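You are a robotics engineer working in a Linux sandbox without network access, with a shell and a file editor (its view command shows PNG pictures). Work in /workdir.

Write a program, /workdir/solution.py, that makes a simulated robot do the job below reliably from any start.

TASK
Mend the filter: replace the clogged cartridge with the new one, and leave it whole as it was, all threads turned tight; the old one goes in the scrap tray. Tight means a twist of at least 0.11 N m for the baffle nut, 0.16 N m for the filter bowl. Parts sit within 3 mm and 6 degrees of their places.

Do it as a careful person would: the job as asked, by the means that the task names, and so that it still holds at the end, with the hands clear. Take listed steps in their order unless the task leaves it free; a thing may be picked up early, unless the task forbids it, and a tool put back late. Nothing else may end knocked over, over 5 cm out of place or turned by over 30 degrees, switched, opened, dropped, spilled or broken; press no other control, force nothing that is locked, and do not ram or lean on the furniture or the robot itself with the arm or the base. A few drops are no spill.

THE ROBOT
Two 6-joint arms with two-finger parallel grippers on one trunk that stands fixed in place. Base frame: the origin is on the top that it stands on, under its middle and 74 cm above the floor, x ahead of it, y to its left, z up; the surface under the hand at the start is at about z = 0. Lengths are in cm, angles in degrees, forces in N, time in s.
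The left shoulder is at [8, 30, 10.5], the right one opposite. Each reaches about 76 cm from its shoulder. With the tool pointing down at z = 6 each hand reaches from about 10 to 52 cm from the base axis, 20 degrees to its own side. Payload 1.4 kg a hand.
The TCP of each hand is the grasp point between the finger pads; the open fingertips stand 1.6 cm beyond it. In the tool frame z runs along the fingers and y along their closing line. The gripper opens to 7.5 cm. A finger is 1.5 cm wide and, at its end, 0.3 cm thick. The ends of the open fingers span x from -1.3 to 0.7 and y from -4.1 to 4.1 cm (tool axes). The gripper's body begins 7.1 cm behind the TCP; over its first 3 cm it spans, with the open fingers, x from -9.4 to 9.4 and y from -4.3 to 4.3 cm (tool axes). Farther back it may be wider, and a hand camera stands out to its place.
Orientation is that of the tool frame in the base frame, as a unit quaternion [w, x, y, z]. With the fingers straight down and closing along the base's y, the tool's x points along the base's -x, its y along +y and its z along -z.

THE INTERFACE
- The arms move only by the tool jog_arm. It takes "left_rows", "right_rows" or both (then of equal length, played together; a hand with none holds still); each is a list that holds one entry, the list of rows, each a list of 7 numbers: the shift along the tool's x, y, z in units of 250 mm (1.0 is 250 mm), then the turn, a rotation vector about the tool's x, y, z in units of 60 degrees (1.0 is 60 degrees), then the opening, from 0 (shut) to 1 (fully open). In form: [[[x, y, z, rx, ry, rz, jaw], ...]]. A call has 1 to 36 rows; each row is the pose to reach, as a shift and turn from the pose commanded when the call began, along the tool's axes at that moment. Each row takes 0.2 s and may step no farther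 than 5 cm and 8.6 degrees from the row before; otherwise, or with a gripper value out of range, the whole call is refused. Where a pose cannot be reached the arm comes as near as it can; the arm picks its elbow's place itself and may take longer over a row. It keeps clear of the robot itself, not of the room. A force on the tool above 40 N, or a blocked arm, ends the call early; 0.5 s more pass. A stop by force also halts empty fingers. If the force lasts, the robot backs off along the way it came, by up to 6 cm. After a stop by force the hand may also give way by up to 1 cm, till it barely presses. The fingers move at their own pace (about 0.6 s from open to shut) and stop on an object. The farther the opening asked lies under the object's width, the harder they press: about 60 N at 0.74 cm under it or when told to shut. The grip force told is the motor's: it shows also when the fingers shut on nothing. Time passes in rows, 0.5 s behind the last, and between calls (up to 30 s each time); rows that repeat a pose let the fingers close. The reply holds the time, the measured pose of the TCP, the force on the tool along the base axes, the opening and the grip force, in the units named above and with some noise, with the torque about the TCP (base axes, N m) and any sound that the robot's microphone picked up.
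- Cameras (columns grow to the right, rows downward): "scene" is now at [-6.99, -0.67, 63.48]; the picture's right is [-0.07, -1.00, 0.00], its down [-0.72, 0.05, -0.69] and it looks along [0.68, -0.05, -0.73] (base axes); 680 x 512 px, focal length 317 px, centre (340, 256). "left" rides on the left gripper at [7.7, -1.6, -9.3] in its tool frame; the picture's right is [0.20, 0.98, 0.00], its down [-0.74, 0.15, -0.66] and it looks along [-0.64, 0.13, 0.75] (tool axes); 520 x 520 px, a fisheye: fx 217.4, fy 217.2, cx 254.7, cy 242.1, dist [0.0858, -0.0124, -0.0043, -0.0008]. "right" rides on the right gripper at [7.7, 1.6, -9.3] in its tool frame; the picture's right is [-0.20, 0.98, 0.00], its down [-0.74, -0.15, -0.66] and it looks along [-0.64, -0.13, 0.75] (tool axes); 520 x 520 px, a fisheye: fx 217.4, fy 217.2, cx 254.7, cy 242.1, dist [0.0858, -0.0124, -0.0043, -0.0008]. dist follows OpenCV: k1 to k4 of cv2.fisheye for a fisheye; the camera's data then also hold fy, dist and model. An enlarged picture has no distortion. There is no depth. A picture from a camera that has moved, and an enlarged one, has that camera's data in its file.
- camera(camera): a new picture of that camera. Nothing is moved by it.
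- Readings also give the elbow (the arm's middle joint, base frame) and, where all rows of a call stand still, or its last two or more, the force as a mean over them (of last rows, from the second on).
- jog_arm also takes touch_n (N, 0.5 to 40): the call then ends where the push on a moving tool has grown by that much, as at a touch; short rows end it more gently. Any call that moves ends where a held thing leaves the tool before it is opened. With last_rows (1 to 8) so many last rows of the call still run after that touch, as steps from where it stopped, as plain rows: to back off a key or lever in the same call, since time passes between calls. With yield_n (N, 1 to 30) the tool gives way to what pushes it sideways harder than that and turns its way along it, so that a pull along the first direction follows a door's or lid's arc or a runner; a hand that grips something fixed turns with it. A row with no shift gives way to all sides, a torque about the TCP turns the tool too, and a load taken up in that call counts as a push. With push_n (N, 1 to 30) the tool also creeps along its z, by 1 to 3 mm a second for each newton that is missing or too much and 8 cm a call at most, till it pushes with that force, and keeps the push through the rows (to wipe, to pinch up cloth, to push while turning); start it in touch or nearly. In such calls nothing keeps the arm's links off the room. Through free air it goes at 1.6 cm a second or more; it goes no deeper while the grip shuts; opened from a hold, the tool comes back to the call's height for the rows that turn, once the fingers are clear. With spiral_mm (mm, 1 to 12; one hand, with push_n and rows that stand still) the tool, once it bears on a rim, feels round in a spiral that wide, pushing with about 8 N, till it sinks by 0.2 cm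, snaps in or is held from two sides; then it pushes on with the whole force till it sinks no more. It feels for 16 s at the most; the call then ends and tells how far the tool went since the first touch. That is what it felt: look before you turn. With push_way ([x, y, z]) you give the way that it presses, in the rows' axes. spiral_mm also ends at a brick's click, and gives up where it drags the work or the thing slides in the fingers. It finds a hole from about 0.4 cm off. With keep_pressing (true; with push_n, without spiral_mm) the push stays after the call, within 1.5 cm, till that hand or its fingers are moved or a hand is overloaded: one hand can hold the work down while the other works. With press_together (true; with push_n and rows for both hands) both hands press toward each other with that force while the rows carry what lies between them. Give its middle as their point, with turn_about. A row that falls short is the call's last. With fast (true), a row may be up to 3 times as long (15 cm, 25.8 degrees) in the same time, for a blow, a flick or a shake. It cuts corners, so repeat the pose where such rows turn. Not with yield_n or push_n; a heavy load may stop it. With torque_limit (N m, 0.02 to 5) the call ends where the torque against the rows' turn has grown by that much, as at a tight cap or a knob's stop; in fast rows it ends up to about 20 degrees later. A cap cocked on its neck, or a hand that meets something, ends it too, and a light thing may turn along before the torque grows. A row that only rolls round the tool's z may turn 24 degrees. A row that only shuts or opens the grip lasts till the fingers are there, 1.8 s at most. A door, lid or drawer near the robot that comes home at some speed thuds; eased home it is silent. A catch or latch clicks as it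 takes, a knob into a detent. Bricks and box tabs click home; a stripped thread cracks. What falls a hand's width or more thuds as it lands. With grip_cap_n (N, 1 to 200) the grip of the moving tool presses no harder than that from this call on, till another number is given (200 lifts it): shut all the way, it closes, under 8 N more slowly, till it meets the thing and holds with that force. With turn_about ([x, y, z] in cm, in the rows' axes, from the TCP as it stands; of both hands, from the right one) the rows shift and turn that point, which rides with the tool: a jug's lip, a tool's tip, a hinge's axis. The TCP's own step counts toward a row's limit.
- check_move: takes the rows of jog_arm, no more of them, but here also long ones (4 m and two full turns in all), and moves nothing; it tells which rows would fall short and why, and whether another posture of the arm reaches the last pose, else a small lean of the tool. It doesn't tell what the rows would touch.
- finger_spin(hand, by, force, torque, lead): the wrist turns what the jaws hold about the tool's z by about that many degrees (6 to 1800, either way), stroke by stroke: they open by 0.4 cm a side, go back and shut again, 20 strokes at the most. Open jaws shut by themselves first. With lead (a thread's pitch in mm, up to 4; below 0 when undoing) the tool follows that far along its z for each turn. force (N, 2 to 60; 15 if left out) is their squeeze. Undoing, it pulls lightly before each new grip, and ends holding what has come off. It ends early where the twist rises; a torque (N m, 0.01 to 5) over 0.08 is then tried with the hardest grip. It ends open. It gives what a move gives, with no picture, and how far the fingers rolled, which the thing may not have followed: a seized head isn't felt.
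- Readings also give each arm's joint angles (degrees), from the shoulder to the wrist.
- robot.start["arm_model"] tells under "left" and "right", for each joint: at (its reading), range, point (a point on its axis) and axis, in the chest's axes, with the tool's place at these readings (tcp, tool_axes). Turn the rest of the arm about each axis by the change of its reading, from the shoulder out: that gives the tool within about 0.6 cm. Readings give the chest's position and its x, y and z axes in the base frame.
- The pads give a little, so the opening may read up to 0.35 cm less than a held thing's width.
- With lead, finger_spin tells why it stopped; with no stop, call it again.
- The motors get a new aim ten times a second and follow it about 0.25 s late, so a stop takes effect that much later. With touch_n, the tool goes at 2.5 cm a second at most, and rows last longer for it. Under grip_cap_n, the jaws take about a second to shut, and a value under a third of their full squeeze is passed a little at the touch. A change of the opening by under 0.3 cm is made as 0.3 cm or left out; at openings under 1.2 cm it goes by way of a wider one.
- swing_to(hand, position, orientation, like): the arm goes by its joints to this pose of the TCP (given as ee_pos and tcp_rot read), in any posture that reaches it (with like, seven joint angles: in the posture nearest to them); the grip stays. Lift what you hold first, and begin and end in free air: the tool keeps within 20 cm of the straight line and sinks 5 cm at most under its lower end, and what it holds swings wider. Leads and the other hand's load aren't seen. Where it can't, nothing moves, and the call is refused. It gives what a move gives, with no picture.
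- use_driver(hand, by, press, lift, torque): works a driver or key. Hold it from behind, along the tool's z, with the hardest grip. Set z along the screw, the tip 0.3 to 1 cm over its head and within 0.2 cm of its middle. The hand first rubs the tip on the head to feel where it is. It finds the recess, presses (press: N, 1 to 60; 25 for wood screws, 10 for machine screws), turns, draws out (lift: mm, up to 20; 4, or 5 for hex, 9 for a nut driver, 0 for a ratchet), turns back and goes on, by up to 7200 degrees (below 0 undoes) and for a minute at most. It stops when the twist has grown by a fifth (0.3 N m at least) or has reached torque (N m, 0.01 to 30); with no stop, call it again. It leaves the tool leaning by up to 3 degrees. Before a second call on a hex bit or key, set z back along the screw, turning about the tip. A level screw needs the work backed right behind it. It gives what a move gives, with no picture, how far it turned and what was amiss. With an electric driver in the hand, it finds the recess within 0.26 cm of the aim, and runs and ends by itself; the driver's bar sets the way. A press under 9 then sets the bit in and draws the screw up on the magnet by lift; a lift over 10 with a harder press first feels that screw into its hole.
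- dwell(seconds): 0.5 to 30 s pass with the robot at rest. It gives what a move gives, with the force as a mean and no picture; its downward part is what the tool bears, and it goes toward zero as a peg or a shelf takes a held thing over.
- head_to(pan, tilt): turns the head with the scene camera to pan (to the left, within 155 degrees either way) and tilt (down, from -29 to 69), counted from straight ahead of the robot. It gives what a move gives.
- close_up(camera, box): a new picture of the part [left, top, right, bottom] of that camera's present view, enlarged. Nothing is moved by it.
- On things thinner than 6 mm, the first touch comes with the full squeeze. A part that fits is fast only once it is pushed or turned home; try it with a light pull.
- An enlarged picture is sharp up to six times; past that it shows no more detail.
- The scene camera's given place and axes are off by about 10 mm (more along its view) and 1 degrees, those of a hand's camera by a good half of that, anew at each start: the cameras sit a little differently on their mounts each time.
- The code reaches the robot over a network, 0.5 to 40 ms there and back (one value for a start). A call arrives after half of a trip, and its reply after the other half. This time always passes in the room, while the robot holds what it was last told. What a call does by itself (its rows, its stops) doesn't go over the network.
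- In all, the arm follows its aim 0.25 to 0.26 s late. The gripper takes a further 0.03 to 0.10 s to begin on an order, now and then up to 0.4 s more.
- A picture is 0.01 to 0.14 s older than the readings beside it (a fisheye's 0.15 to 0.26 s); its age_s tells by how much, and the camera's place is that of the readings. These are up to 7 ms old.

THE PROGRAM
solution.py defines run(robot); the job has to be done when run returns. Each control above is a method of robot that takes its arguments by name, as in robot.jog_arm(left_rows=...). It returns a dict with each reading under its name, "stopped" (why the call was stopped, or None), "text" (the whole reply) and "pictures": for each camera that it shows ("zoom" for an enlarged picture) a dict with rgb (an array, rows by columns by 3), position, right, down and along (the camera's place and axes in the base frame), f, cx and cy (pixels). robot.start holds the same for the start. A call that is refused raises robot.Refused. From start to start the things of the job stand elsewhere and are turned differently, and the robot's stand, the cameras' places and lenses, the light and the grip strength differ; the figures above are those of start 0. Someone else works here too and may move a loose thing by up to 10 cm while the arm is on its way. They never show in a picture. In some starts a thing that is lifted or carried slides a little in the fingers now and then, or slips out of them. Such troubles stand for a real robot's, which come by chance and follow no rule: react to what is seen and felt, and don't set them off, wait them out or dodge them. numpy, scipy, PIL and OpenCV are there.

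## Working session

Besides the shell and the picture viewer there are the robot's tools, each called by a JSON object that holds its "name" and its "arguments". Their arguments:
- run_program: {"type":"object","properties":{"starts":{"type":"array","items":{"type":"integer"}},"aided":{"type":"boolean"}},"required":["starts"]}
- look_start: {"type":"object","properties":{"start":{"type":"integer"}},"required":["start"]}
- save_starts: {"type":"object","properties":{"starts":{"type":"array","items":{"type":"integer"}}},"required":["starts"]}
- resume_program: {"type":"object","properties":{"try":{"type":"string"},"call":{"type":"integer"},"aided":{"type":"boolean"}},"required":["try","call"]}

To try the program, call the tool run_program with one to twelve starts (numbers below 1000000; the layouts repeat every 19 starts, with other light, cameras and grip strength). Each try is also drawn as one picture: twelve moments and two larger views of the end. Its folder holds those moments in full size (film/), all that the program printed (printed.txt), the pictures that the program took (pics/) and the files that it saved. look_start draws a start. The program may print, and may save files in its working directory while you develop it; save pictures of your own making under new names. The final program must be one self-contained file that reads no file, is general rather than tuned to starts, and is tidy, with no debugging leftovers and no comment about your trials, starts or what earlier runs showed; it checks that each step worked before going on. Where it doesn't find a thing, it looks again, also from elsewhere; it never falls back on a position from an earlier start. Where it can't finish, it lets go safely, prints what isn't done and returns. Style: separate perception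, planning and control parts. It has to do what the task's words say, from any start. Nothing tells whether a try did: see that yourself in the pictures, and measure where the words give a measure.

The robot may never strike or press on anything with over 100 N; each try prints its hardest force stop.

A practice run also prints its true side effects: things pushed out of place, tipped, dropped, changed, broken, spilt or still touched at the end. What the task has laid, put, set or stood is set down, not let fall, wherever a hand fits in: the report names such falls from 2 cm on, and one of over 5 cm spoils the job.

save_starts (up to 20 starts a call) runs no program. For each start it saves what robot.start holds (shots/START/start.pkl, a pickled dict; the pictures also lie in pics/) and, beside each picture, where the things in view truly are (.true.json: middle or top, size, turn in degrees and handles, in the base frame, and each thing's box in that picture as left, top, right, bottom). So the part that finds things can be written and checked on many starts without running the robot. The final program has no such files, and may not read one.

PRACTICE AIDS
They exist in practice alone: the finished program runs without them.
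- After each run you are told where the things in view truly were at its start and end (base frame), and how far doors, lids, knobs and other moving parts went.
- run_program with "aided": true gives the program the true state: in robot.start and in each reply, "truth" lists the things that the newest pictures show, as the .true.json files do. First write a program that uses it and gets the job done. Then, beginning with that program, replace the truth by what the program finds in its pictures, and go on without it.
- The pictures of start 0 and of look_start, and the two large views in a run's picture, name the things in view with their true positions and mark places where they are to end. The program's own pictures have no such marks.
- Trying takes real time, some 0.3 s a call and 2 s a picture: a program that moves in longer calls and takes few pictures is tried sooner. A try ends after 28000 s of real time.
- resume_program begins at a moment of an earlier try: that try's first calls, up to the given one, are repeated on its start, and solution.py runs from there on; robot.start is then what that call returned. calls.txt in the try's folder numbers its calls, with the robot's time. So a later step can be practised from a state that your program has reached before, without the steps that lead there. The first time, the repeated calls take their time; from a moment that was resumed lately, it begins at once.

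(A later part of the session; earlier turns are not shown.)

```bash
cd /workdir; cat src/a_head.py src/dbg.py; cat dev/over.sh dev/sum.sh; grep -n "PULL\|rise\|SETBACK\|pop\|snap\|TROUBLE" runs/055_start88/log.txt | head -40; ls runs/055_start88
```

```text
"""Replaces the clogged cartridge of the air filter on the service board.

Lengths are in cm and angles in degrees unless a name says otherwise.  Poses are
4 x 4 matrices in the board frame: its origin lies on the table under the filter,
x runs to the board's far edge and z up.
"""
import re
from contextlib import contextmanager, suppress
from dataclasses import dataclass
from functools import cached_property
from itertools import chain, combinations, product

import cv2
import numpy as np
from scipy.ndimage import gaussian_filter, map_coordinates
from scipy.spatial.transform import Rotation

BOARD_HALF = (11.0, 25.0)
BOARD_TOP = 0.8
TRAY_HALF = (5.5, 4.25)
TRAY_HEIGHT = 2.8
TRAY_FLOOR = 0.4
FULL_OPENING = 7.5
CAMERA = np.array([7.7, 0.0, -9.3])       # about where a hand camera rides on its tool
FINGERTIP = np.array([0.52, 3.9, 1.44])   # the corner of an open finger that its camera sees
FINGER_SECTIONS = [(1.7, -0.7, 0.45), (-1.0, -3.2, 1.4), (-3.2, -6.0, 2.2), (-5.4, -9.5, 2.9)]   # z, back x, thickness
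UP = np.array([0.0, 0.0, 1.0])


class Trouble(Exception):
    """A step of the job that cannot be done."""


class Setback(Trouble):
    """A step that went wrong and may be tried again."""


# ---------------------------------------------------------------- geometry

def rotation(rotvec):
    return cv2.Rodrigues(np.asarray(rotvec, float))[0]


def rotvec_of(matrix):
    return Rotation.from_matrix(matrix[:3, :3]).as_rotvec()


def pose(position=(0, 0, 0), axes=None):
    matrix = np.eye(4)
    matrix[:3, 3] = position
    if axes is not None:
        matrix[:3, :3] = axes
    return matrix


def inverse(matrix):
    return pose(-matrix[:3, 3] @ matrix[:3, :3], matrix[:3, :3].T)


def transform(matrix, points):
    return np.asarray(points, float) @ matrix[:3, :3].T + matrix[:3, 3]


def unit(vectors):
    return vectors / np.maximum(np.linalg.norm(vectors, axis=-1, keepdims=True), 1e-12)


def nudged(matrix, step):
    """The pose shifted by step[:3] and turned in place by step[3:] (radians)."""
    return pose(matrix[:3, 3] + step[:3], rotation(step[3:]) @ matrix[:3, :3])


def difference(goal, start):
    """The step that nudges start to goal."""
    return np.r_[goal[:3, 3] - start[:3, 3], rotvec_of(goal[:3, :3] @ start[:3, :3].T)]


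def distance_between(one, other):
    return np.linalg.norm(one[:3, 3] - other[:3, 3])


def raised(matrix, height):
    return pose(height * UP) @ matrix


def upright(position, yaw=0.0):
    return pose(position, rotation(np.radians(yaw) * UP))


def yaw_of(matrix):
    return np.degrees(np.arctan2(-matrix[0, 1], matrix[1, 1]))


def tool_pose(position, yaw, lean):
    """Fingers down, the camera behind the heading yaw, the tips leaning out along it."""
    axes = np.diag([-1.0, 1.0, -1.0]) @ rotation([0.0, -np.radians(lean), 0.0])
    return upright(position, yaw) @ pose(axes=axes)


def line(start, goal, stride, turn=7.5):
    """Poses from start (left out) to goal, so many centimetres and degrees apart at most."""
    spin = np.radians(yaw_of(goal) - yaw_of(start)) * np.r_[0, 0, 0, UP]
    step = difference(nudged(goal, -spin), start)
    angle = np.degrees(np.linalg.norm(spin) + np.linalg.norm(step[3:]))
    count = int(max(np.linalg.norm(step[:3]) / stride, angle / turn)) + 1
    return [nudged(nudged(start, step * k / count), spin * k / count) for k in range(1, count + 1)]


def is_on_axis(point):
    """Whether a point lies on or over the filter."""
    return np.hypot(*point[:2]) < 1.5


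def box_distance(beyond):
    """The signed distance to a box, from how far a point lies beyond each pair of its faces."""
    return np.linalg.norm(np.maximum(beyond, 0), axis=-1) + np.minimum(beyond.max(axis=-1), 0)


def cross_matrix(v):
    return np.array([[0, -v[2], v[1]], [v[2], 0, -v[0]], [-v[1], v[0], 0]])



import pickle, time, builtins
def print(*a, **k):
    with open("log.txt", "a") as f: builtins.print(*a, **k, file=f)
    if a and str(a[0]).startswith(("TROUBLE", "SETBACK", "Stopped", "Done")): builtins.print(" ".join(map(str, a))[:110])
def debug_end(job):
    pass
LOG = []
NAMES = {"new cartridge": "cartridge"}
DBG = dict(link=None, verbose=True)
def debug(*a):
    print(*a)
def show(step):
    return "[%.2f %.2f %.2f|%.1f %.1f %.1f]" % (*step[:3], *np.degrees(step[3:]))
def show_pose(m):
    yaw = yaw_of(m)
    t = rotation(np.radians(-yaw) * UP) @ m[:3, 2]
    return "[%.2f %.2f %.2f y%.0f l%.0f s%.0f]" % (*m[:3, 3], yaw, np.degrees(np.arcsin(t[0])), np.degrees(np.arcsin(t[1])))
def true_thing(name):
    link = DBG["link"]
    tr = link.readings.get("truth") or []
    c = next((t["centre"] for t in tr if t["name"] == "filter service board"), None)
    if c is not None: link.origin = np.array([c[0], c[1], 0])
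    for t in tr:
        if t["name"] == NAMES.get(name, name) and "centre" in t:
            return np.array(t["centre"]) - link.origin, t
def true_text(thing, place):
    t = true_thing(thing.name)
    if not t: return ""
    return "ERR %s y%s t%s" % ((transform(place, [0, 0, thing.height / 2]) - t[0]).round(2), t[1]["yaw"], t[1]["tilt"])
def extras(reply):
    keep = [l for l in reply["text"].split("\n") if not l.startswith(("left_", "right_", "chest", "head pan", "left joints", "right joints", "t:", "stops so far"))]
    return " / ".join(keep).replace("the force on the tool changed by as much as was asked", "TOUCH").split("; the commanded")[0] + "".join(" !" + l for l in keep if "heard" in l)
def debug_play(h, poses, reply, options):
    f = reply.get(h.side + "_mean force", h.reading("ft_force"))
    print("  ", h.side[0], "t%.0f" % reply["t"], len(poses), show_pose(h.pose()), "lag", show(difference(h.read_pose(), poses[-1])), "F %.0f %.0f %.1f" % tuple(f), "Tz", h.reading("torque")[2], "w", h.reading("gripper_width"), "%.0f" % h.reading("finger_force"), extras(reply)[:200], "IN " + true_text(h.load, h.pose() @ h.hold) if h.load else "")
def debug_fix(h, tool, cov):
    print("  fix", h.side[0], "FAILED" if cov is None else show(difference(tool, h.pose())) + " sd %.2f" % np.sqrt(np.trace(cov[:3, :3])))
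def record(name, job, view, **more):
    h = job.active
    LOG.append(dict(name=name, rgb=view.rgb, focal=view.focal, centre=view.centre, dist=view.dist, cam=view.pose, hidden=np.packbits(view.hidden), colour=view.board_colour, truth=job.link.readings.get("truth"), origin=getattr(job.link, "origin", None), t=job.link.readings["t"], **more))
    with open("log.pkl", "ab") as f: pickle.dump(LOG.pop(), f)
def debug_fit(what, job, thing, place, score, view):
    print(" ", what.upper(), thing.name, place[:3, 3].round(2), "score %.2f" % score, true_text(thing, place))
    record(what, job, view, part=thing.name, place=place, score=score)
def debug_hold(view, part, expected, place, score):
    print("  HOLD", part.name, "%.2f" % (place - expected)[2, 3], "score %.2f" % score, "expected", true_text(part, expected))
    record("hold", DBG["job"], view, part=part.name, place=place, score=score, expected=expected)
def debug_rise(job, rise):
    t = true_thing("filter head")
    print("  RISE %.2f" % rise, t[0].round(2) if t else "")
def debug_seat(job, hand, offset, yaw, rest):
    back = upright((0, 0, 0), -yaw)
    print("  SEAT", hand.load.name, transform(back, offset)[:2].round(2), "at", transform(back, hand.foot())[:2].round(2), "above rest %.2f" % (hand.foot()[2] - rest), true_text(hand.load, hand.pose() @ hand.hold))
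def debug_begin(job):
    DBG["link"] = job.link; DBG["job"] = job; true_thing("x")
def debug_step(job, what, part):
    t = true_thing("filter head")
    print("STEP", what, part.name if part else "", "t%.0f" % job.link.readings["t"], "cpu %.0f" % time.process_time(), "head", (t[0].round(2), t[1]["yaw"], t[1]["tilt"]) if t else "")
def debug_trouble(job, trouble, word):
    print(word, trouble, "t%.0f" % job.link.readings["t"])
    if not job.hands: return
    for v in ([job.active.view()] if job.active else []) + [job.scene_view()]:
        record("trouble", job, v, part="")
    for n in ("bowl guard", "filter bowl", "baffle nut", "cartridge", "clogged cartridge", "filter head", "scrap tray"):
        t = true_thing(n)
        if t: print("  TRUE", n, t[0].round(1), t[1]["yaw"], t[1]["tilt"])
#!/bin/bash
for d in /workdir/runs/$1*; do echo "$(basename $d) $(grep -E '^(PULL|CLICK|TIGHT)' $d/log.txt | sed -E 's/filter |baffle |stroke |TIGHT |drag //g; s/ True//' | tr '\n' ';') seats: $(grep SEAT $d/log.txt | awk '{print $3}' | uniq -c | awk '{printf "%s ",$1}') slides: $(grep HOLD $d/log.txt | awk '$4<-0.22{printf "%s%s ",$3,$4}') low: $(grep HOLD $d/log.txt | awk '$6<0.3{printf "%s%s ",$3,$6}') search: $(grep -c SEARCH $d/log.txt) setb: $(grep -c SETBACK $d/log.txt) $(grep 'STEP end' $d/log.txt | awk '{print $3}')"; done
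#!/bin/bash
for d in /workdir/runs/$1*; do echo "== $(basename $d)"; grep -E "$2" $d/log.txt | cut -c1-${3:-170}; done
59:   l t71 1 [0.14 -0.28 10.76 y-70 l60 s0] lag [-1.26 1.44 -2.65|4.6 7.1 3.9] F -1 4 -7.3 Tz 0.06 w 4.95 60 heard: pop !heard: pop 
60:   r t71 1 [0.12 -0.37 13.15 y110 l72 s0] lag [-0.08 1.77 4.55|10.2 -3.0 5.0] F -2 -3 19.2 Tz 0.02 w 0.66 52 heard: pop !heard: pop 
61:PULL 18 True
89:SETBACK the bowl guard does not come off t108
153:PULL 32 False
161:SETBACK the bowl guard does not come out of its catch t173
230:PULL 38 False
238:SETBACK the bowl guard does not come out of its catch t231
299:PULL 32 False
307:SETBACK the bowl guard does not come out of its catch t283
calls.txt
film
film.png
log.txt
pics
printed.txt
solution.py
```

```bash
cd /workdir; cat src/c_part.py src/d_arm.py
```

```text
# A tone: how light and how warm a surface is beside the board, and the spread of each.
BLUE = (-0.55, -0.8, 0.3, 0.25)
CLEAR = (0.0, -0.26, 0.3, 0.1)
BLACK = (-1.15, -0.42, 0.3, 0.3)
BROWN = (-0.65, 0.25, 0.35, 0.15)
LIT_BROWN = (-0.25, 0.25, 0.5, 0.3)
WHITE = (0.0, -0.1, 1.0, 0.06)
LIT_WHITE = (0.4, -0.1, 0.5, 0.12)
YELLOW = (-0.35, 0.8, 0.6, 0.28)
ANY = (0.0, 0.0, np.inf, np.inf)
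EDGE_CONTRAST = (0.1, 0.06)


@dataclass(frozen=True, eq=False)
class Part:
    """A round part: cylinders (radius, foot, top, tone) on its own z axis, and how it is held."""
    name: str
    cylinders: tuple
    seat: float             # the height of its foot in the finished filter
    hold: float             # how far above its foot it is gripped
    depth: float            # how far beyond the TCP the fingers take it
    width: float            # the opening that the gripper reads on it
    squeeze: float          # N
    score: float            # the least outline score at which it counts as seen
    bore: tuple = ()        # the radius of a dark hole in its top, and the tone round that

    @property
    def radius(self):
        return max(cylinder[0] for cylinder in self.cylinders)

    @property
    def height(self):
        return max(cylinder[2] for cylinder in self.cylinders)

    @property
    def slack(self):
        """How far it can slide down before it leaves the fingers."""
        return max(top for radius, _, top, _ in self.cylinders if radius > 1) - self.hold - self.depth + 1.9

    def rims(self):
        """Points round the foot and the top of each cylinder."""
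        angles = np.linspace(0, 2 * np.pi, 12, endpoint=False)
        return np.array([(radius * np.cos(angle), radius * np.sin(angle), height)
                         for radius, foot, top, _ in self.cylinders for height in (foot, top) for angle in angles])

    def distance(self, points):
        beyond = np.c_[np.hypot(points[:, 0], points[:, 1]), np.abs(points[:, 2] - self.height / 2)]
        return box_distance(beyond - (self.radius, self.height / 2))

    def outline(self, eyes):
        """The silhouette seen from each eye: points, the outward directions, the tones inside."""
        points, outward, tones = [], [], []
        bearing = np.arctan2(eyes[:, 1:2], eyes[:, 0:1])
        distance, level = np.hypot(eyes[:, 1:2], eyes[:, 0:1]), eyes[:, 2:]
        spread = np.linspace(-0.94, 0.94, 14)

        def add(radius, angles, heights, sideways, upward, tone):
            angles, heights, upward = np.broadcast_arrays(bearing + angles, heights, upward)
            cos, sin = np.cos(angles), np.sin(angles)
            points.append(np.stack([radius * cos, radius * sin, heights], axis=-1))
            outward.append(np.stack([sideways * cos, sideways * sin, upward], axis=-1))
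            tones.extend([tone] * angles.shape[1])

        for radius, foot, top, tone in self.cylinders:
            graze = np.arccos(np.minimum(radius / distance, 0.999))
            count = int(np.clip(5 * (top - foot) / radius, 1, 12))
            for side in (-1, 1):
                add(radius, side * graze, foot + (top - foot) * (np.arange(count) + 0.5) / count, 1, 0, tone)
            for height, upward in ((foot, -1), (top, 1)):
                if height in (0, self.height):
                    is_cap_seen = upward * (level - height) > 0
                    angles = np.where(is_cap_seen, np.pi + spread * (np.pi - graze), spread * graze)
                    add(radius, angles, height, 1, upward, tone)
        add(radius, spread * graze, self.height, 1, -1, ANY)
        if self.bore:
            add(self.bore[0], np.linspace(0, 2 * np.pi, 24, endpoint=False), self.height, -1, 0, self.bore[1])
        return np.concatenate(points, axis=1), np.concatenate(outward, axis=1), np.array(tones)


class Tray:
    """The scrap tray, an open box with its long side along its own x."""
    name = "scrap tray"
    height = TRAY_HEIGHT
    radius = TRAY_HALF[0]
    score = 0.5

    @staticmethod
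    def rims():
        return np.vstack([rectangle(TRAY_HALF, height, 0.7)[0] for height in (0.0, TRAY_HEIGHT)])

    @staticmethod
    def distance(points):
        from_wall = np.abs(box_distance(np.abs(points[:, :2]) - TRAY_HALF) + 0.15) - 0.15
        return box_distance(np.c_[from_wall, points[:, 2] - TRAY_HEIGHT])

    @staticmethod
    def outline(eyes):
        points, outward = rectangle(TRAY_HALF, 0.0, 1.0)
        is_far = ((eyes[:, None] - points) * outward).sum(axis=-1, keepdims=True) < 0
        points = points + np.where(is_far, TRAY_HEIGHT * UP, -0.3 * outward)
        return points, outward + (2 * is_far - 1) * UP, np.tile(YELLOW, (len(outward), 1))


GUARD = Part("bowl guard", ((2.6, 0.0, 5.8, BLUE),),
             seat=5.0, hold=4.1, depth=0.6, width=5.1, squeeze=30, score=0.3)
BOWL = Part("filter bowl", ((1.97, 0.0, 0.6, CLEAR), (2.2, 0.6, 6.3, CLEAR),
                            (0.66, 8.15, 8.6, BLACK), (0.38, 8.6, 9.4, BLACK)),
            seat=4.3, hold=3.7, depth=0.6, width=4.3, squeeze=25, score=0.25)
NUT = Part("baffle nut", ((1.6, 0.0, 0.3, BLACK), (1.22, 0.3, 1.5, BLACK)),
           seat=8.3, hold=1.3, depth=1.1, width=2.4, squeeze=45, score=0.3)
OLD = Part("clogged cartridge", ((1.3, 0.0, 3.4, BROWN),),
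           seat=4.9, hold=2.3, depth=0.6, width=2.55, squeeze=15, score=0.22, bore=(0.75, LIT_BROWN))
NEW = Part("new cartridge", ((1.3, 0.0, 3.4, WHITE),),
           seat=4.9, hold=2.3, depth=0.6, width=2.55, squeeze=15, score=0.27, bore=(0.75, LIT_WHITE))
TRAY = Tray()


def outline_scores(view, part, poses, gap, edges=0.0):
    """For each pose of the part: how well its outline shows, from -1 to 1.

    The tones are compared gap centimetres inside and outside the outline.  edges is the
    share that any edge along the outline earns, whatever its tones.
    """
    to_camera = inverse(view.pose) @ poses
    turns, shifts = to_camera[:, :3, :3], to_camera[:, :3, 3]
    points, outward, tones = part.outline(-np.einsum("nij,ni->nj", turns, shifts))
    points = points @ turns.transpose(0, 2, 1) + shifts[:, None]
    outward, sight = outward @ turns.transpose(0, 2, 1), unit(points)
    outward = unit(outward - sight * (outward * sight).sum(axis=-1, keepdims=True))

    def tones_at(direction):
        pixels = np.float32(view.pixels(points + gap * direction))
        return cv2.remap(view.tones, pixels, None, cv2.INTER_LINEAR, borderValue=(np.nan, np.nan))

    def unlikeness(seen):
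        return np.minimum(np.linalg.norm((seen - tones[:, :2]) / tones[:, 2:], axis=-1), 3.0)

    inside, outside = tones_at(-outward), tones_at(outward)
    contrast = np.tanh(unlikeness(outside) - unlikeness(inside))
    if edges:
        along = np.cross(sight, outward)
        across, lengthwise = (np.linalg.norm(change / EDGE_CONTRAST, axis=-1)
                              for change in (outside - inside, tones_at(along) - tones_at(-along)))
        sharpness = (across - lengthwise) / (across + 1)
        contrast = (1 - edges) * contrast + edges * sharpness
    return np.nansum(contrast, axis=1) / np.maximum(np.isfinite(contrast).sum(axis=1), 0.6 * len(tones))


def fit_part(view, part, start, spans, pivot=(0, 0, 0), edges=0.4):
    """The pose near start where the part's outline shows best, and its score.

    spans tells how far it may lie off along its own axes and be turned about them.
    """
    spans = np.array(spans, float)
    lever = np.array([1, 1, 1, *[np.radians(max(part.height / 2, part.radius))] * 3])
    pixel = distance_between(start, view.pose) / view.focal[0]
    finest = max(0.05, 0.02 * part.radius, 1.3 * pixel)
    chance = np.random.default_rng(0)
    steps = np.vstack([0 * spans, chance.uniform(-1, 1, (300 * np.count_nonzero(spans), 6)) * spans])
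    for gap in np.maximum([0.2, 0.15, 0.11, 0.08, 0.06, 0, 0, 0], finest):
        poses = np.tile(np.eye(4), (len(steps), 1, 1))
        poses[:, :3, :3] = Rotation.from_rotvec(steps[:, 3:], degrees=True).as_matrix()
        poses[:, :3, 3] = steps[:, :3] + pivot - poses[:, :3, :3] @ pivot
        poses = start @ poses
        scores = outline_scores(view, part, poses, gap, edges)
        order = np.argsort(-scores)
        best = steps[order[:24]]
        scatter = np.cov(best.T) + np.diag((spans > 0) * (0.15 * gap / lever) ** 2)
        fresh = best[chance.integers(0, 12, 300)] + chance.multivariate_normal(np.zeros(6), scatter, 300)
        steps = np.vstack([best, 0 * spans, np.clip(fresh, -spans, spans)])
    return poses[order[0]], scores[order[0]]


def search_part(view, part, stances, spots):
    """The best pose of the part in one of these stances on one of these spots, and its score."""
    candidates = []
    for stance in stances:
        poses = np.tile(stance, (len(spots), 1, 1))
        poses[:, :3, 3] += spots
        scores = outline_scores(view, part, poses, 0.25 * np.sqrt(part.radius))
        candidates += [(scores[k], poses[k]) for k in np.argsort(-scores)[:4]]
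    candidates.sort(key=lambda candidate: -candidate[0])
    fits = [fit_part(view, part, start, (0, 0, 0.2, 0, 0, 0) if is_on_axis(start[:3, 3]) else level_spans(part, start, 0.6))
            for _, start in candidates[:4]]
    return max(fits, key=lambda fit: fit[1])


def level_spans(part, part_pose, shift):
    """The spans of a fit in which the part only slides and turns on what it rests on."""
    upward = np.abs(part_pose[2, :3]) > 0.7
    shows_turn = part is TRAY or not upward[2]
    return [*(shift * ~upward), *(12 * upward * shows_turn)]


def slide_of(view, part, expected):
    """How far a held part hangs below the pose expected of it, or None if it does not show."""
    reach = part.slack / 2 + 0.3
    place, score = fit_part(view, part, raised(expected, 0.3 - reach), (0.1, 0.1, reach, 0, 0, 0), edges=0.6)
    debug_hold(view, part, expected, place, score)
    return expected[2, 3] - place[2, 3] if score > part.score else None


def head_rise(before, after):
    """How far the filter's head has risen between two pictures of one camera."""
    angles = np.linspace(-1.2, 1.2, 90) + np.arctan2(before.pose[1, 3], before.pose[0, 3])
    ring = np.c_[np.cos(angles), np.sin(angles), 0 * angles]
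    ring *= 2.6 / np.abs(ring).max(axis=1, keepdims=True)
    wall = ring[:, None] + np.linspace(2.7, 4.4, 24)[:, None] * UP

    def texture(view, rise):
        light = np.log(view.resample(wall + rise * UP).sum(axis=-1))
        return unit((light - light.mean(axis=1, keepdims=True)).ravel())

    rises = np.arange(-0.3, 1.2, 0.025)
    return rises[np.argmax([texture(before, 0) @ texture(after, rise) for rise in rises])]

# ---------------------------------------------------------------- planning

class Kinematics:
    """One arm's joints, placed in the board frame."""

    MOVING = [0, 1, 3, 4, 5, 6]
    STIFFNESS = np.array([300, 300, 300, 18, 13, 13])   # N m per radian

    def __init__(self, model, chest):
        self.home = np.radians(model["at"])[self.MOVING]
        self.low, self.high = np.radians(model["range"])[self.MOVING].T
        self.points = transform(chest, model["point"])[self.MOVING]
        self.axes = unit(np.array(model["axis"])[self.MOVING] @ chest[:3, :3].T)
        tool_axes = Rotation.from_matrix(np.array(model["tool_axes"]).T).as_matrix()
        self.tool = chest @ pose(model["tcp"], tool_axes)

    def forward(self, joints):
        """The tool's pose and the Jacobian at these joint angles (radians)."""
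        link, points, axes = np.eye(4), np.empty((6, 3)), np.empty((6, 3))
        for i, (point, axis) in enumerate(zip(self.points, self.axes)):
            points[i], axes[i] = transform(link, point), link[:3, :3] @ axis
            turn = rotation(axis * (joints[i] - self.home[i]))
            link = link @ pose(point - turn @ point, turn)
        tool = link @ self.tool
        return tool, np.vstack([np.cross(axes, tool[:3, 3] - points).T, axes.T])

    def solve(self, goal, joints):
        """The joint angles for a pose, from a guess and without regard to their ranges."""
        weights = np.array([1, 1, 1, 20, 20, 20])
        for _ in range(40):
            tool, jacobian = self.forward(joints)
            miss, jacobian = difference(goal, tool) * weights, jacobian * weights[:, None]
            if np.linalg.norm(miss) < 0.01:
                return joints
            step = jacobian.T @ np.linalg.solve(jacobian @ jacobian.T + 0.3 * np.eye(6), miss)
            joints = joints + step * min(1.0, 0.5 / np.abs(step).max())
        return None

    def heading(self, point):
        """The yaw of the way from the shoulder to a point."""
        x, y, _ = point - self.points[0]
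        return np.degrees(np.arctan2(y, x))

    def margin(self, goal):
        """How far a pose keeps from the joints' limits, a stretched elbow and the arm's own stand; 1 is ample."""
        guess = self.home.copy()
        guess[0] = np.radians(self.heading(goal[:3, 3] - 22 * goal[:3, 2])) * self.axes[0, 2]
        joints = self.solve(goal, guess)
        if joints is None:
            return -9.0
        from_stand = np.linalg.norm((transform(goal, CAMERA) - self.points[0])[:2])
        from_limits = np.degrees(min(*(joints - self.low), *(self.high - joints), joints[2] - 0.7))
        return min(from_limits / 10, (from_stand - 11) / 3)

    def strained(self, reading, joints, force):
        """The command under which the soft joints make the tool exert a force at this reading."""
        tool, jacobian = self.forward(joints)
        return reading @ inverse(tool) @ self.forward(joints + force @ jacobian[:3] / 100 / self.STIFFNESS)[0]


@dataclass(eq=False)
class Posture:
    """An arm's joints at one moment, and how the tool answers there to errors of the joints and the stand."""
    joints: np.ndarray
    moves: int
    by_joints: np.ndarray
    by_stand: np.ndarray

    @classmethod
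    def of(cls, arm, joints, moves):
        tool, jacobian = arm.forward(joints)
        stand = np.block([[np.eye(3), -cross_matrix(tool[:3, 3])], [np.zeros((3, 3)), np.eye(3)]])
        return cls(joints, moves, jacobian, stand * [1.5, 1.5, 0.3, 0.005, 0.005, 0.02])

    def gap(self, other):
        return np.degrees(np.linalg.norm(self.joints - other.joints))

    def covariance(self, other):
        """How the tool's error in this posture goes with that in another."""
        gap, age = self.gap(other), abs(self.moves - other.moves)
        spread = (2.0 ** 2 + 0.5 ** 2 * np.exp(-0.5 * (gap / 60) ** 2)
                  + 0.2 ** 2 * np.exp(-0.5 * (gap / 20) ** 2) * 0.85 ** age)
        return (spread * np.radians(1) ** 2 * self.by_joints @ other.by_joints.T
                + (1 + 0.03 * 0.995 ** age) * self.by_stand @ other.by_stand.T)


@dataclass(eq=False)
class Fix:
    """A measurement: in this posture, slopes times the tool's error gave these values."""
    posture: Posture
    slopes: np.ndarray
    values: np.ndarray
    noise: np.ndarray

    def repeats(self, other):
        return len(self.values) == len(other.values) and self.posture.gap(other.posture) < 2


class PoseError:
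    """How far the tool truly lies from its reading: a Gaussian process over the postures."""

    def __init__(self):
        self.fixes = []
        self.weights = []

    def learn(self, new):
        self.fixes = [fix for fix in self.fixes if not new.repeats(fix)][-39:] + [new]
        gram = np.block([[a.slopes @ a.posture.covariance(b.posture) @ b.slopes.T + (a.noise if a is b else 0)
                          for b in self.fixes] for a in self.fixes])
        weights = np.linalg.solve(gram, np.concatenate([fix.values for fix in self.fixes]))
        shares = np.split(weights, np.cumsum([len(fix.values) for fix in self.fixes]))
        self.weights = [share @ fix.slopes for fix, share in zip(self.fixes, shares)]

    def predict(self, posture):
        return sum((posture.covariance(fix.posture) @ weight for fix, weight in zip(self.fixes, self.weights)),
                   np.zeros(6))
```

```bash
cd /workdir; sed -n '48,165p' runs/055_start88/log.txt | cut -c1-210
```

```text
   r t64 1 [0.21 -0.33 13.57 y109 l71 s0] lag [0.02 0.54 1.63|3.2 -1.3 1.6] F -1 -1 6.9 Tz -0.04 w 0.66 51  
   l t65 1 [0.04 -0.09 9.69 y-70 l58 s0] lag [-0.64 0.74 -1.51|2.8 3.4 1.8] F -2 -0 -12.3 Tz -0.01 w 4.95 60  
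   r t65 1 [0.25 -0.33 13.52 y109 l71 s0] lag [0.05 0.73 2.19|4.2 -1.5 2.1] F -3 -2 7.9 Tz -0.11 w 0.66 51  
   l t66 1 [0.05 -0.03 9.74 y-70 l58 s0] lag [-0.78 0.98 -1.87|3.3 4.1 2.2] F 4 -0 -11.8 Tz -0.04 w 4.95 60  
   r t66 1 [0.22 -0.29 13.46 y109 l72 s0] lag [0.01 0.97 2.67|5.5 -1.8 2.7] F -3 -2 10.8 Tz -0.1 w 0.66 51  
   l t68 1 [0.07 -0.06 9.79 y-70 l58 s0] lag [-0.91 1.14 -2.29|4.1 4.9 2.5] F -1 -1 -17.7 Tz 0.04 w 4.95 60  
   r t68 1 [0.10 -0.27 13.42 y109 l72 s0] lag [-0.10 1.20 3.17|6.9 -2.3 3.2] F 2 0 13.2 Tz 0.01 w 0.66 52  
   l t69 1 [0.05 -0.09 9.80 y-70 l58 s0] lag [-1.07 1.28 -2.70|4.7 5.8 2.9] F 4 -0 -17.9 Tz -0.12 w 4.95 60  
   r t69 1 [0.14 -0.33 13.30 y109 l72 s0] lag [-0.04 1.37 3.58|7.9 -2.5 3.7] F -3 -3 16.0 Tz -0.13 w 0.66 52  
   l t70 1 [0.13 -0.03 9.89 y-70 l58 s0] lag [-1.13 1.52 -3.05|5.4 6.7 3.5] F 1 -2 -24.6 Tz -0.01 w 4.95 60  
   r t70 1 [0.08 -0.32 13.23 y110 l72 s0] lag [-0.11 1.59 4.11|9.2 -2.6 4.5] F -2 -2 18.0 Tz -0.12 w 0.66 51  
   l t71 1 [0.14 -0.28 10.76 y-70 l60 s0] lag [-1.26 1.44 -2.65|4.6 7.1 3.9] F -1 4 -7.3 Tz 0.06 w 4.95 60 heard: pop !heard: pop 
   r t71 1 [0.12 -0.37 13.15 y110 l72 s0] lag [-0.08 1.77 4.55|10.2 -3.0 5.0] F -2 -3 19.2 Tz 0.02 w 0.66 52 heard: pop !heard: pop 
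PULL 18 True
   l t74 10 [-0.02 -0.12 9.66 y-70 l59 s-0] lag [-0.02 -0.06 0.13|-0.3 0.0 -0.2] F -0 0 0.5 Tz 0.03 w 4.95 60  
   r t74 10 [0.08 -0.32 13.84 y110 l72 s0] lag [-0.03 -0.06 0.01|-0.4 0.2 0.1] F -2 -1 -2.4 Tz 0.05 w 0.66 51  
   l t75 1 [-0.01 -0.11 9.67 y-70 l59 s-0] lag [-0.01 -0.05 0.14|-0.3 0.0 -0.2] F -0 -0 0.2 Tz -0.01 w 7.5 0  
   l t77 5 [-1.92 5.52 17.17 y-70 l58 s-0] lag [0.11 0.01 -0.15|0.2 -0.2 0.1] F -0 -1 -1.2 Tz 0.02 w 7.5 0  
   r t78 1 [0.15 -0.30 13.98 y110 l72 s-0] lag [0.05 -0.04 0.15|0.1 -0.2 -0.1] F -1 -0 -0.7 Tz 0.0 w 2.97 0  
   r t80 5 [2.34 -6.45 20.26 y110 l72 s-0] lag [-0.03 0.12 0.10|-0.2 0.1 -0.1] F -1 -0 -1.2 Tz 0.02 w 2.97 0  
PLAN bowl guard left lean 20 yaw -33 merit 0.95
   r t87 32 [-0.93 -51.25 22.95 y0 l28 s-0] lag [0.17 -0.11 -0.05|-0.1 -0.2 0.4] F -2 0 -2.1 Tz -0.03 w 2.97 0  
   l t91 13 [-0.24 0.04 16.47 y-33 l20 s-0] lag [-0.07 -0.07 0.07|-0.4 0.1 -0.1] F -1 2 -1.4 Tz -0.03 w 7.5 0  
  fix l [-0.04 -0.13 -0.04|0.3 -0.1 0.0] sd 0.13
  CONFIRM bowl guard [-0.08 -0.1   5.  ] score 0.52 ERR [-0.08 -0.1  -0.1 ] y-90.0 t0
   l t93 3 [-0.19 0.09 16.41 y-33 l20 s-0] lag [-0.02 -0.02 0.01|-0.0 0.1 -0.0] F 1 -1 0.8 Tz -0.02 w 7.5 0  
  fix l [-0.07 -0.16 -0.04|0.0 -0.0 -0.1] sd 0.13
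  CONFIRM bowl guard [-0.05 -0.04  5.  ] score 0.52 ERR [-0.05 -0.04 -0.1 ] y-90.0 t0
   l t97 14 [-0.17 0.10 9.72 y-33 l20 s-0] lag [-0.00 -0.01 0.05|-0.0 0.1 -0.1] F 0 -0 1.5 Tz -0.02 w 7.5 0  
  fix l [0.06 -0.18 -0.03|0.1 0.0 -0.1] sd 0.10
  CONFIRM bowl guard [ 0.03 -0.13  5.  ] score 0.48 ERR [ 0.03 -0.13 -0.1 ] y-90.0 t0
   l t98 1 [-0.29 0.20 9.50 y-33 l20 s0] lag [-0.11 0.08 -0.17|0.1 0.0 0.1] F 2 -2 0.9 Tz -0.01 w 7.5 0  
   l t99 1 [-0.11 0.08 9.69 y-33 l20 s0] lag [0.06 -0.03 0.03|-0.0 -0.2 0.1] F -2 1 -1.0 Tz -0.02 w 7.5 0  
   l t100 1 [-0.06 0.10 9.71 y-33 l20 s-0] lag [0.11 -0.01 0.04|-0.1 0.1 0.2] F -1 0 -0.6 Tz 0.03 w 7.5 0  
   l t101 1 [-0.22 0.13 9.61 y-33 l20 s0] lag [-0.05 0.01 -0.06|0.3 0.1 0.0] F 1 -0 -0.1 Tz -0.02 w 7.5 0  
   l t103 1 [-0.23 0.10 9.61 y-33 l20 s-0] lag [-0.06 -0.02 -0.06|0.1 0.3 0.1] F -0 0 0.2 Tz -0.02 w 5.13 28  
  fix l [0.04 -0.04 -0.02|0.1 0.1 0.0] sd 0.11
   l t105 5 [-0.22 0.19 10.52 y-33 l20 s0] lag [-0.01 0.09 -0.07|0.4 -0.1 -0.0] F -0 0 -5.0 Tz 0.01 w 5.13 28  IN ERR [-0.   -0.13 -0.19] y-90.0 t1
  fix l [0.02 0.03 -0.04|0.1 0.0 0.2] sd 0.11
  RISE 0.40 [0.  0.  5.5]
   l t108 7 [-0.26 0.10 9.95 y-33 l20 s-0] lag [-0.06 0.00 0.35|-0.2 -0.1 0.0] F -0 0 6.8 Tz 0.0 w 5.13 28  IN ERR [-0.05 -0.04 -0.26] y-90.0 t1
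SETBACK the bowl guard does not come off t108
  TRUE bowl guard [0.  0.  8.5] -90.0 2
  TRUE filter bowl [ 0.  -0.1  9. ] -90.0 1
  TRUE baffle nut [ 0.  -0.1  9.1] -90.0 1
  TRUE cartridge [-5.  -7.3  2.5] -6.0 0
  TRUE clogged cartridge [ 0.  -0.1  6.6] -90.0 1
  TRUE filter head [ 0.  -0.1  5.2] -90.0 1
  TRUE scrap tray [  4.5 -17.5   2.2] -90.0 0
   l t109 1 [-0.26 0.12 10.02 y-33 l20 s0] lag [-0.05 0.03 0.41|-0.1 -0.3 0.0] F -0 0 0.3 Tz 0.01 w 7.32 0  
   l t111 6 [-0.27 0.10 16.08 y-33 l20 s-0] lag [-0.02 -0.03 -0.33|-0.1 -0.0 -0.1] F -2 1 -1.3 Tz -0.01 w 7.32 0  
STEP take_off bowl guard t111 cpu 7 head (array([0. , 0. , 5.2]), -90.0, 0)
   l t116 18 [-0.57 22.87 23.06 y0 l28 s0] lag [0.12 0.01 0.06|0.2 0.2 0.1] F -1 -1 -1.9 Tz 0.04 w 7.32 0  
   r t123 32 [2.16 -5.74 19.37 y110 l72 s-0] lag [0.11 -0.11 -0.07|0.0 -0.0 -0.2] F -6 -2 -1.9 Tz -0.05 w 2.97 0  
   r t124 1 [2.15 -5.74 19.39 y110 l72 s-0] lag [0.10 -0.11 -0.05|0.0 -0.0 -0.2] F -2 -1 -0.8 Tz -0.07 w 2.97 0  
  fix r [-0.07 -0.19 0.03|0.1 -0.2 -0.1] sd 0.29
  CONFIRM bowl guard [-0.14  0.19  5.  ] score 0.53 ERR [-0.14  0.19 -0.1 ] y-90.0 t0
   r t126 2 [0.99 -2.85 15.64 y110 l72 s-0] lag [-0.07 0.10 0.13|0.2 -0.0 -0.1] F 0 -0 1.1 Tz 0.04 w 2.97 0  
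  fix r [-0.20 -0.19 0.01|-0.0 -0.3 0.3] sd 0.31
  CONFIRM bowl guard [-0.12  0.29  5.  ] score 0.46 ERR [-0.12  0.29 -0.1 ] y-90.0 t0
   r t128 7 [-0.01 -0.23 13.54 y110 l72 s0] lag [-0.12 0.04 -0.05|-0.0 0.0 0.2] F 1 -1 1.1 Tz 0.01 w 2.97 0  
  fix r [0.07 -0.15 0.00|0.1 -0.1 -0.2] sd 0.36
  CONFIRM bowl guard [-0.13  0.37  5.  ] score 0.44 ERR [-0.13  0.37 -0.1 ] y-90.0 t0
   r t130 1 [0.13 -0.34 13.43 y110 l72 s0] lag [-0.07 -0.01 -0.16|-0.0 0.2 0.2] F -0 -0 0.9 Tz -0.07 w 1.26 24  
   l t135 16 [-2.50 6.29 17.76 y-70 l58 s-0] lag [-0.18 -0.09 0.02|-0.1 0.3 0.0] F -1 1 -0.2 Tz 0.02 w 7.32 0  
  fix l [0.01 0.19 0.04|0.0 0.0 0.1] sd 0.31
  CONFIRM bowl guard [ 0.   -0.16  5.  ] score 0.48 ERR [ 0.   -0.16 -0.1 ] y-90.0 t0
   l t136 3 [-1.55 3.85 13.14 y-70 l58 s0] lag [-0.10 -0.13 -0.01|-0.4 -0.2 -0.3] F 0 1 1.3 Tz 0.0 w 7.32 0  
  fix l [-0.00 0.11 0.00|0.0 0.1 -0.0] sd 0.31
  CONFIRM bowl guard [ 0.04 -0.14  5.  ] score 0.55 ERR [ 0.04 -0.14 -0.1 ] y-90.0 t0
   l t140 12 [0.22 0.13 9.46 y-70 l58 s-0] lag [0.22 0.13 -0.04|0.0 0.1 0.3] F 1 1 1.4 Tz -0.03 w 7.32 0  
  fix l [0.29 1.30 0.07|0.0 0.8 -0.0] sd 0.46
  CONFIRM bowl guard [-0.07 -0.    5.  ] score 0.46 ERR [-0.07 -0.   -0.1 ] y-90.0 t0
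   l t141 1 [-0.03 0.03 9.43 y-70 l58 s-0] lag [-0.04 0.03 -0.07|-0.0 0.2 0.2] F 2 1 0.3 Tz -0.02 w 7.32 0  
   l t143 1 [-0.02 0.03 9.42 y-70 l58 s0] lag [-0.03 0.04 -0.08|0.2 0.1 0.1] F 1 0 0.5 Tz 0.03 w 4.95 60  
   l t144 1 [0.07 -0.09 9.80 y-70 l58 s0] lag [-0.27 0.28 -0.37|0.9 1.2 0.8] F 0 1 -0.4 Tz 0.05 w 4.95 60  
   r t144 1 [0.11 -0.32 13.25 y110 l72 s0] lag [-0.07 0.43 1.06|2.5 -0.8 1.5] F -3 -3 5.8 Tz -0.08 w 1.26 24  
   l t145 1 [0.08 -0.15 10.30 y-70 l59 s0] lag [-0.44 0.43 -0.65|1.4 2.2 1.0] F 0 2 -2.1 Tz 0.03 w 4.95 60  
   r t145 1 [0.12 -0.27 13.15 y110 l73 s0] lag [-0.09 0.66 1.63|3.9 -1.2 2.2] F 1 -2 10.2 Tz -0.07 w 1.26 23  
   l t146 1 [0.12 -0.12 10.79 y-70 l59 s0] lag [-0.55 0.65 -1.06|1.9 3.0 1.4] F -3 2 -3.5 Tz 0.01 w 4.95 60  
   r t146 1 [0.11 -0.29 13.07 y110 l73 s0] lag [-0.11 0.83 2.14|5.0 -1.6 2.7] F 1 -3 12.2 Tz -0.1 w 1.26 23  
   l t147 1 [0.14 -0.17 10.97 y-70 l59 s0] lag [-0.68 0.80 -1.40|2.5 3.9 1.9] F -4 3 -4.2 Tz 0.0 w 4.95 60  
   r t147 1 [0.13 -0.30 13.02 y110 l72 s0] lag [-0.09 1.02 2.65|6.0 -1.8 3.4] F -1 -4 12.7 Tz 0.01 w 1.26 23  
   l t148 1 [0.13 -0.20 11.14 y-70 l59 s0] lag [-0.83 0.95 -1.63|3.1 4.4 2.3] F -2 6 -4.7 Tz 0.0 w 4.95 60  
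   r t148 1 [0.13 -0.31 12.93 y110 l73 s0] lag [-0.11 1.21 3.09|7.4 -1.9 3.9] F -2 -5 15.7 Tz -0.07 w 1.26 24  
   l t150 1 [0.15 -0.20 11.29 y-70 l59 s0] lag [-0.96 1.13 -1.89|3.6 5.5 3.1] F -3 6 -3.8 Tz 0.01 w 4.95 60  
   r t150 1 [0.09 -0.35 12.85 y111 l73 s0] lag [-0.16 1.37 3.58|8.3 -2.4 4.6] F -2 -5 16.3 Tz -0.09 w 1.26 23  
   l t151 1 [0.16 -0.20 11.44 y-70 l59 s0] lag [-1.07 1.32 -2.14|4.0 6.2 3.3] F -5 5 -4.6 Tz 0.07 w 4.95 61  
   r t151 1 [0.11 -0.37 12.74 y110 l73 s0] lag [-0.13 1.58 4.02|9.4 -2.4 5.0] F -2 -6 20.2 Tz -0.15 w 1.26 24  
   l t152 1 [0.18 -0.26 11.58 y-70 l60 s0] lag [-1.16 1.44 -2.41|4.4 6.8 3.9] F -1 8 -3.1 Tz -0.01 w 4.95 60  
   r t152 1 [0.03 -0.40 12.56 y111 l73 s0] lag [-0.22 1.77 4.43|10.6 -2.2 5.7] F -0 -6 21.2 Tz -0.02 w 1.26 24  
   l t153 1 [0.16 -0.29 11.73 y-70 l60 s1] lag [-1.32 1.59 -2.68|5.0 7.4 4.3] F -1 8 -4.4 Tz -0.04 w 4.95 60  
   r t153 1 [0.01 -0.43 12.17 y111 l73 s0] lag [-0.29 1.95 4.66|11.4 -2.3 6.2] F 0 -6 22.6 Tz 0.02 w 1.26 24  
   l t154 1 [0.20 -0.29 11.77 y-71 l60 s1] lag [-1.42 1.76 -3.07|5.6 8.3 4.7] F -3 6 -9.9 Tz -0.01 w 4.95 59  
   r t154 1 [0.06 -0.43 11.84 y110 l73 s1] lag [-0.25 2.18 5.18|12.5 -2.0 6.3] F -1 -6 25.9 Tz -0.05 w 1.26 24  
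   l t155 1 [0.25 -0.29 11.82 y-71 l60 s1] lag [-1.47 1.92 -3.43|6.3 9.3 5.3] F -3 6 -10.0 Tz 0.05 w 4.95 60  
   r t155 1 [0.07 -0.41 11.77 y110 l73 s1] lag [-0.27 2.44 5.81|13.5 -2.2 6.9] F -3 -8 29.4 Tz -0.17 w 1.26 24  
   l t157 1 [0.27 -0.30 11.85 y-71 l60 s1] lag [-1.54 2.07 -3.83|6.8 10.2 5.6] F -0 6 -11.0 Tz -0.07 w 4.95 59  
   r t157 1 [0.06 -0.43 11.70 y110 l73 s1] lag [-0.26 2.67 6.20|14.6 -2.4 7.5] F -4 -9 32.2 Tz -0.15 w 1.26 24  
   l t158 1 [0.31 -0.33 11.86 y-71 l60 s1] lag [-1.61 2.20 -4.25|7.5 10.9 6.2] F -2 7 -15.2 Tz -0.12 w 4.95 60  
   r t158 1 [0.06 -0.42 11.62 y110 l73 s1] lag [-0.29 2.92 6.56|15.8 -2.6 8.0] F -2 -10 34.7 Tz -0.15 w 1.26 24  
   l t159 1 [0.35 -0.29 11.87 y-71 l60 s1] lag [-1.68 2.38 -4.68|7.9 11.8 6.7] F -3 5 -14.2 Tz 0.0 w 4.95 60  
   r t159 1 [0.07 -0.42 11.59 y110 l73 s1] lag [-0.22 3.21 6.98|17.1 -3.1 8.3] F -1 -9 36.1 Tz -0.13 w 1.26 23  
   l t160 1 [0.08 0.10 11.29 y-70 l58 s0] lag [-1.99 2.94 -5.68|9.8 14.2 8.1] F -1 0 -1.8 Tz 0.05 w 4.95 60 stopped in row 2 (right hand): the force on the tool passed its limit at 42 N (the readings are from a
   r t160 1 [0.06 -0.01 13.19 y112 l76 s-0] lag [-0.14 3.93 9.04|21.9 -4.7 10.6] F -1 -4 6.6 Tz 0.03 w 1.26 24 stopped in row 2 (right hand): the force on the tool passed its limit at 42 N (the readings are fro
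PULL 32 False
   l t163 10 [0.04 -0.10 9.67 y-70 l58 s0] lag [0.04 -0.11 0.24|-0.5 -0.2 -0.2] F -1 3 2.7 Tz -0.02 w 4.95 59  
   r t163 10 [0.10 -0.15 13.22 y110 l72 s0] lag [-0.01 0.18 -0.21|-0.1 0.4 -0.1] F 1 -1 4.8 Tz 0.07 w 1.26 24  
   l t164 1 [0.32 -0.29 9.85 y-70 l59 s0] lag [0.32 -0.30 0.43|-0.9 -1.3 -0.3] F 1 1 0.8 Tz 0.03 w 7.5 0  
   l t166 5 [-1.75 5.23 17.53 y-70 l59 s1] lag [0.01 -0.11 0.08|-0.2 -0.4 -0.2] F 0 -1 -1.1 Tz 0.01 w 7.5 0  
   r t167 1 [0.19 -0.28 12.86 y110 l71 s0] lag [0.07 0.05 -0.57|-0.9 0.3 -0.6] F 0 0 4.0 Tz -0.03 w 2.97 1  
   r t168 5 [2.39 -6.74 18.19 y108 l69 s1] lag [-0.05 -0.23 -0.90|-2.7 1.0 -1.4] F -1 0 -1.4 Tz -0.01 w 2.97 0  
   l t173 16 [-0.57 22.96 23.08 y-1 l28 s0] lag [0.12 0.09 0.08|0.0 -0.3 -0.6] F -1 -1 -2.1 Tz 0.0 w 7.5 0  
SETBACK the bowl guard does not come out of its catch t173
  TRUE bowl guard [ 0.  -1.   8.3] -81.0 8
  TRUE filter bowl [ 0.  -1.1  9.3] -90.0 8
  TRUE baffle nut [ 0.  -1.1  9.3] -90.0 8
  TRUE cartridge [-5.  -7.3  2.5] -6.0 0
```

```bash
cd /workdir; grep -ho '!heard: .*' runs/04[0-9]*/log.txt runs/05*/log.txt | sed -E 's/ IN .*//; s/ +$//' | sort | uniq -c | sort -rn | head -20; echo; for d in runs/05[23]*; do echo "$(basename $d) $(grep -o '!heard: [a-z]*' $d/log.txt | uniq | sed 's/!heard: //' | tr '\n' ' ')"; done; grep -n "sounds\|is_latched" src/*.py
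```

```text
     46 !heard: pop
     16 !heard: snap

052_start77 pop snap 
052_start78 pop snap 
052_start79 pop snap 
052_start80 pop snap 
053_start81 pop snap 
053_start82 pop snap 
053_start83 pop snap 
053_start84 pop snap 
053_start85 pop snap 
053_start86 pop snap 
053_start87 pop snap 
053_start88 pop snap 
053_start89 pop snap 
053_start90 pop snap 
053_start91 pop snap 
053_start92 pop snap 
src/e_hand.py:13:        self.sounds = set()
src/e_hand.py:21:        self.sounds.update(re.findall(r"heard: (\w+)", reply["text"]))
src/f_job.py:35:        self.is_latched = True
src/f_job.py:284:        if self.is_latched:
src/f_job.py:292:                self.is_latched = part is GUARD
src/f_job.py:473:        self.link.sounds.clear()
src/f_job.py:482:        self.is_latched = "pop" not in self.link.sounds
src/f_job.py:483:        if self.is_latched:
src/f_job.py:494:            if "pop" in self.link.sounds or reply["stopped"]:
src/f_job.py:506:            if "snap" in self.link.sounds or reply["stopped"]:
src/f_job.py:510:        if "snap" not in self.link.sounds:
src/f_job.py:518:        if hand is None or self.is_latched and hand.load is None:
```

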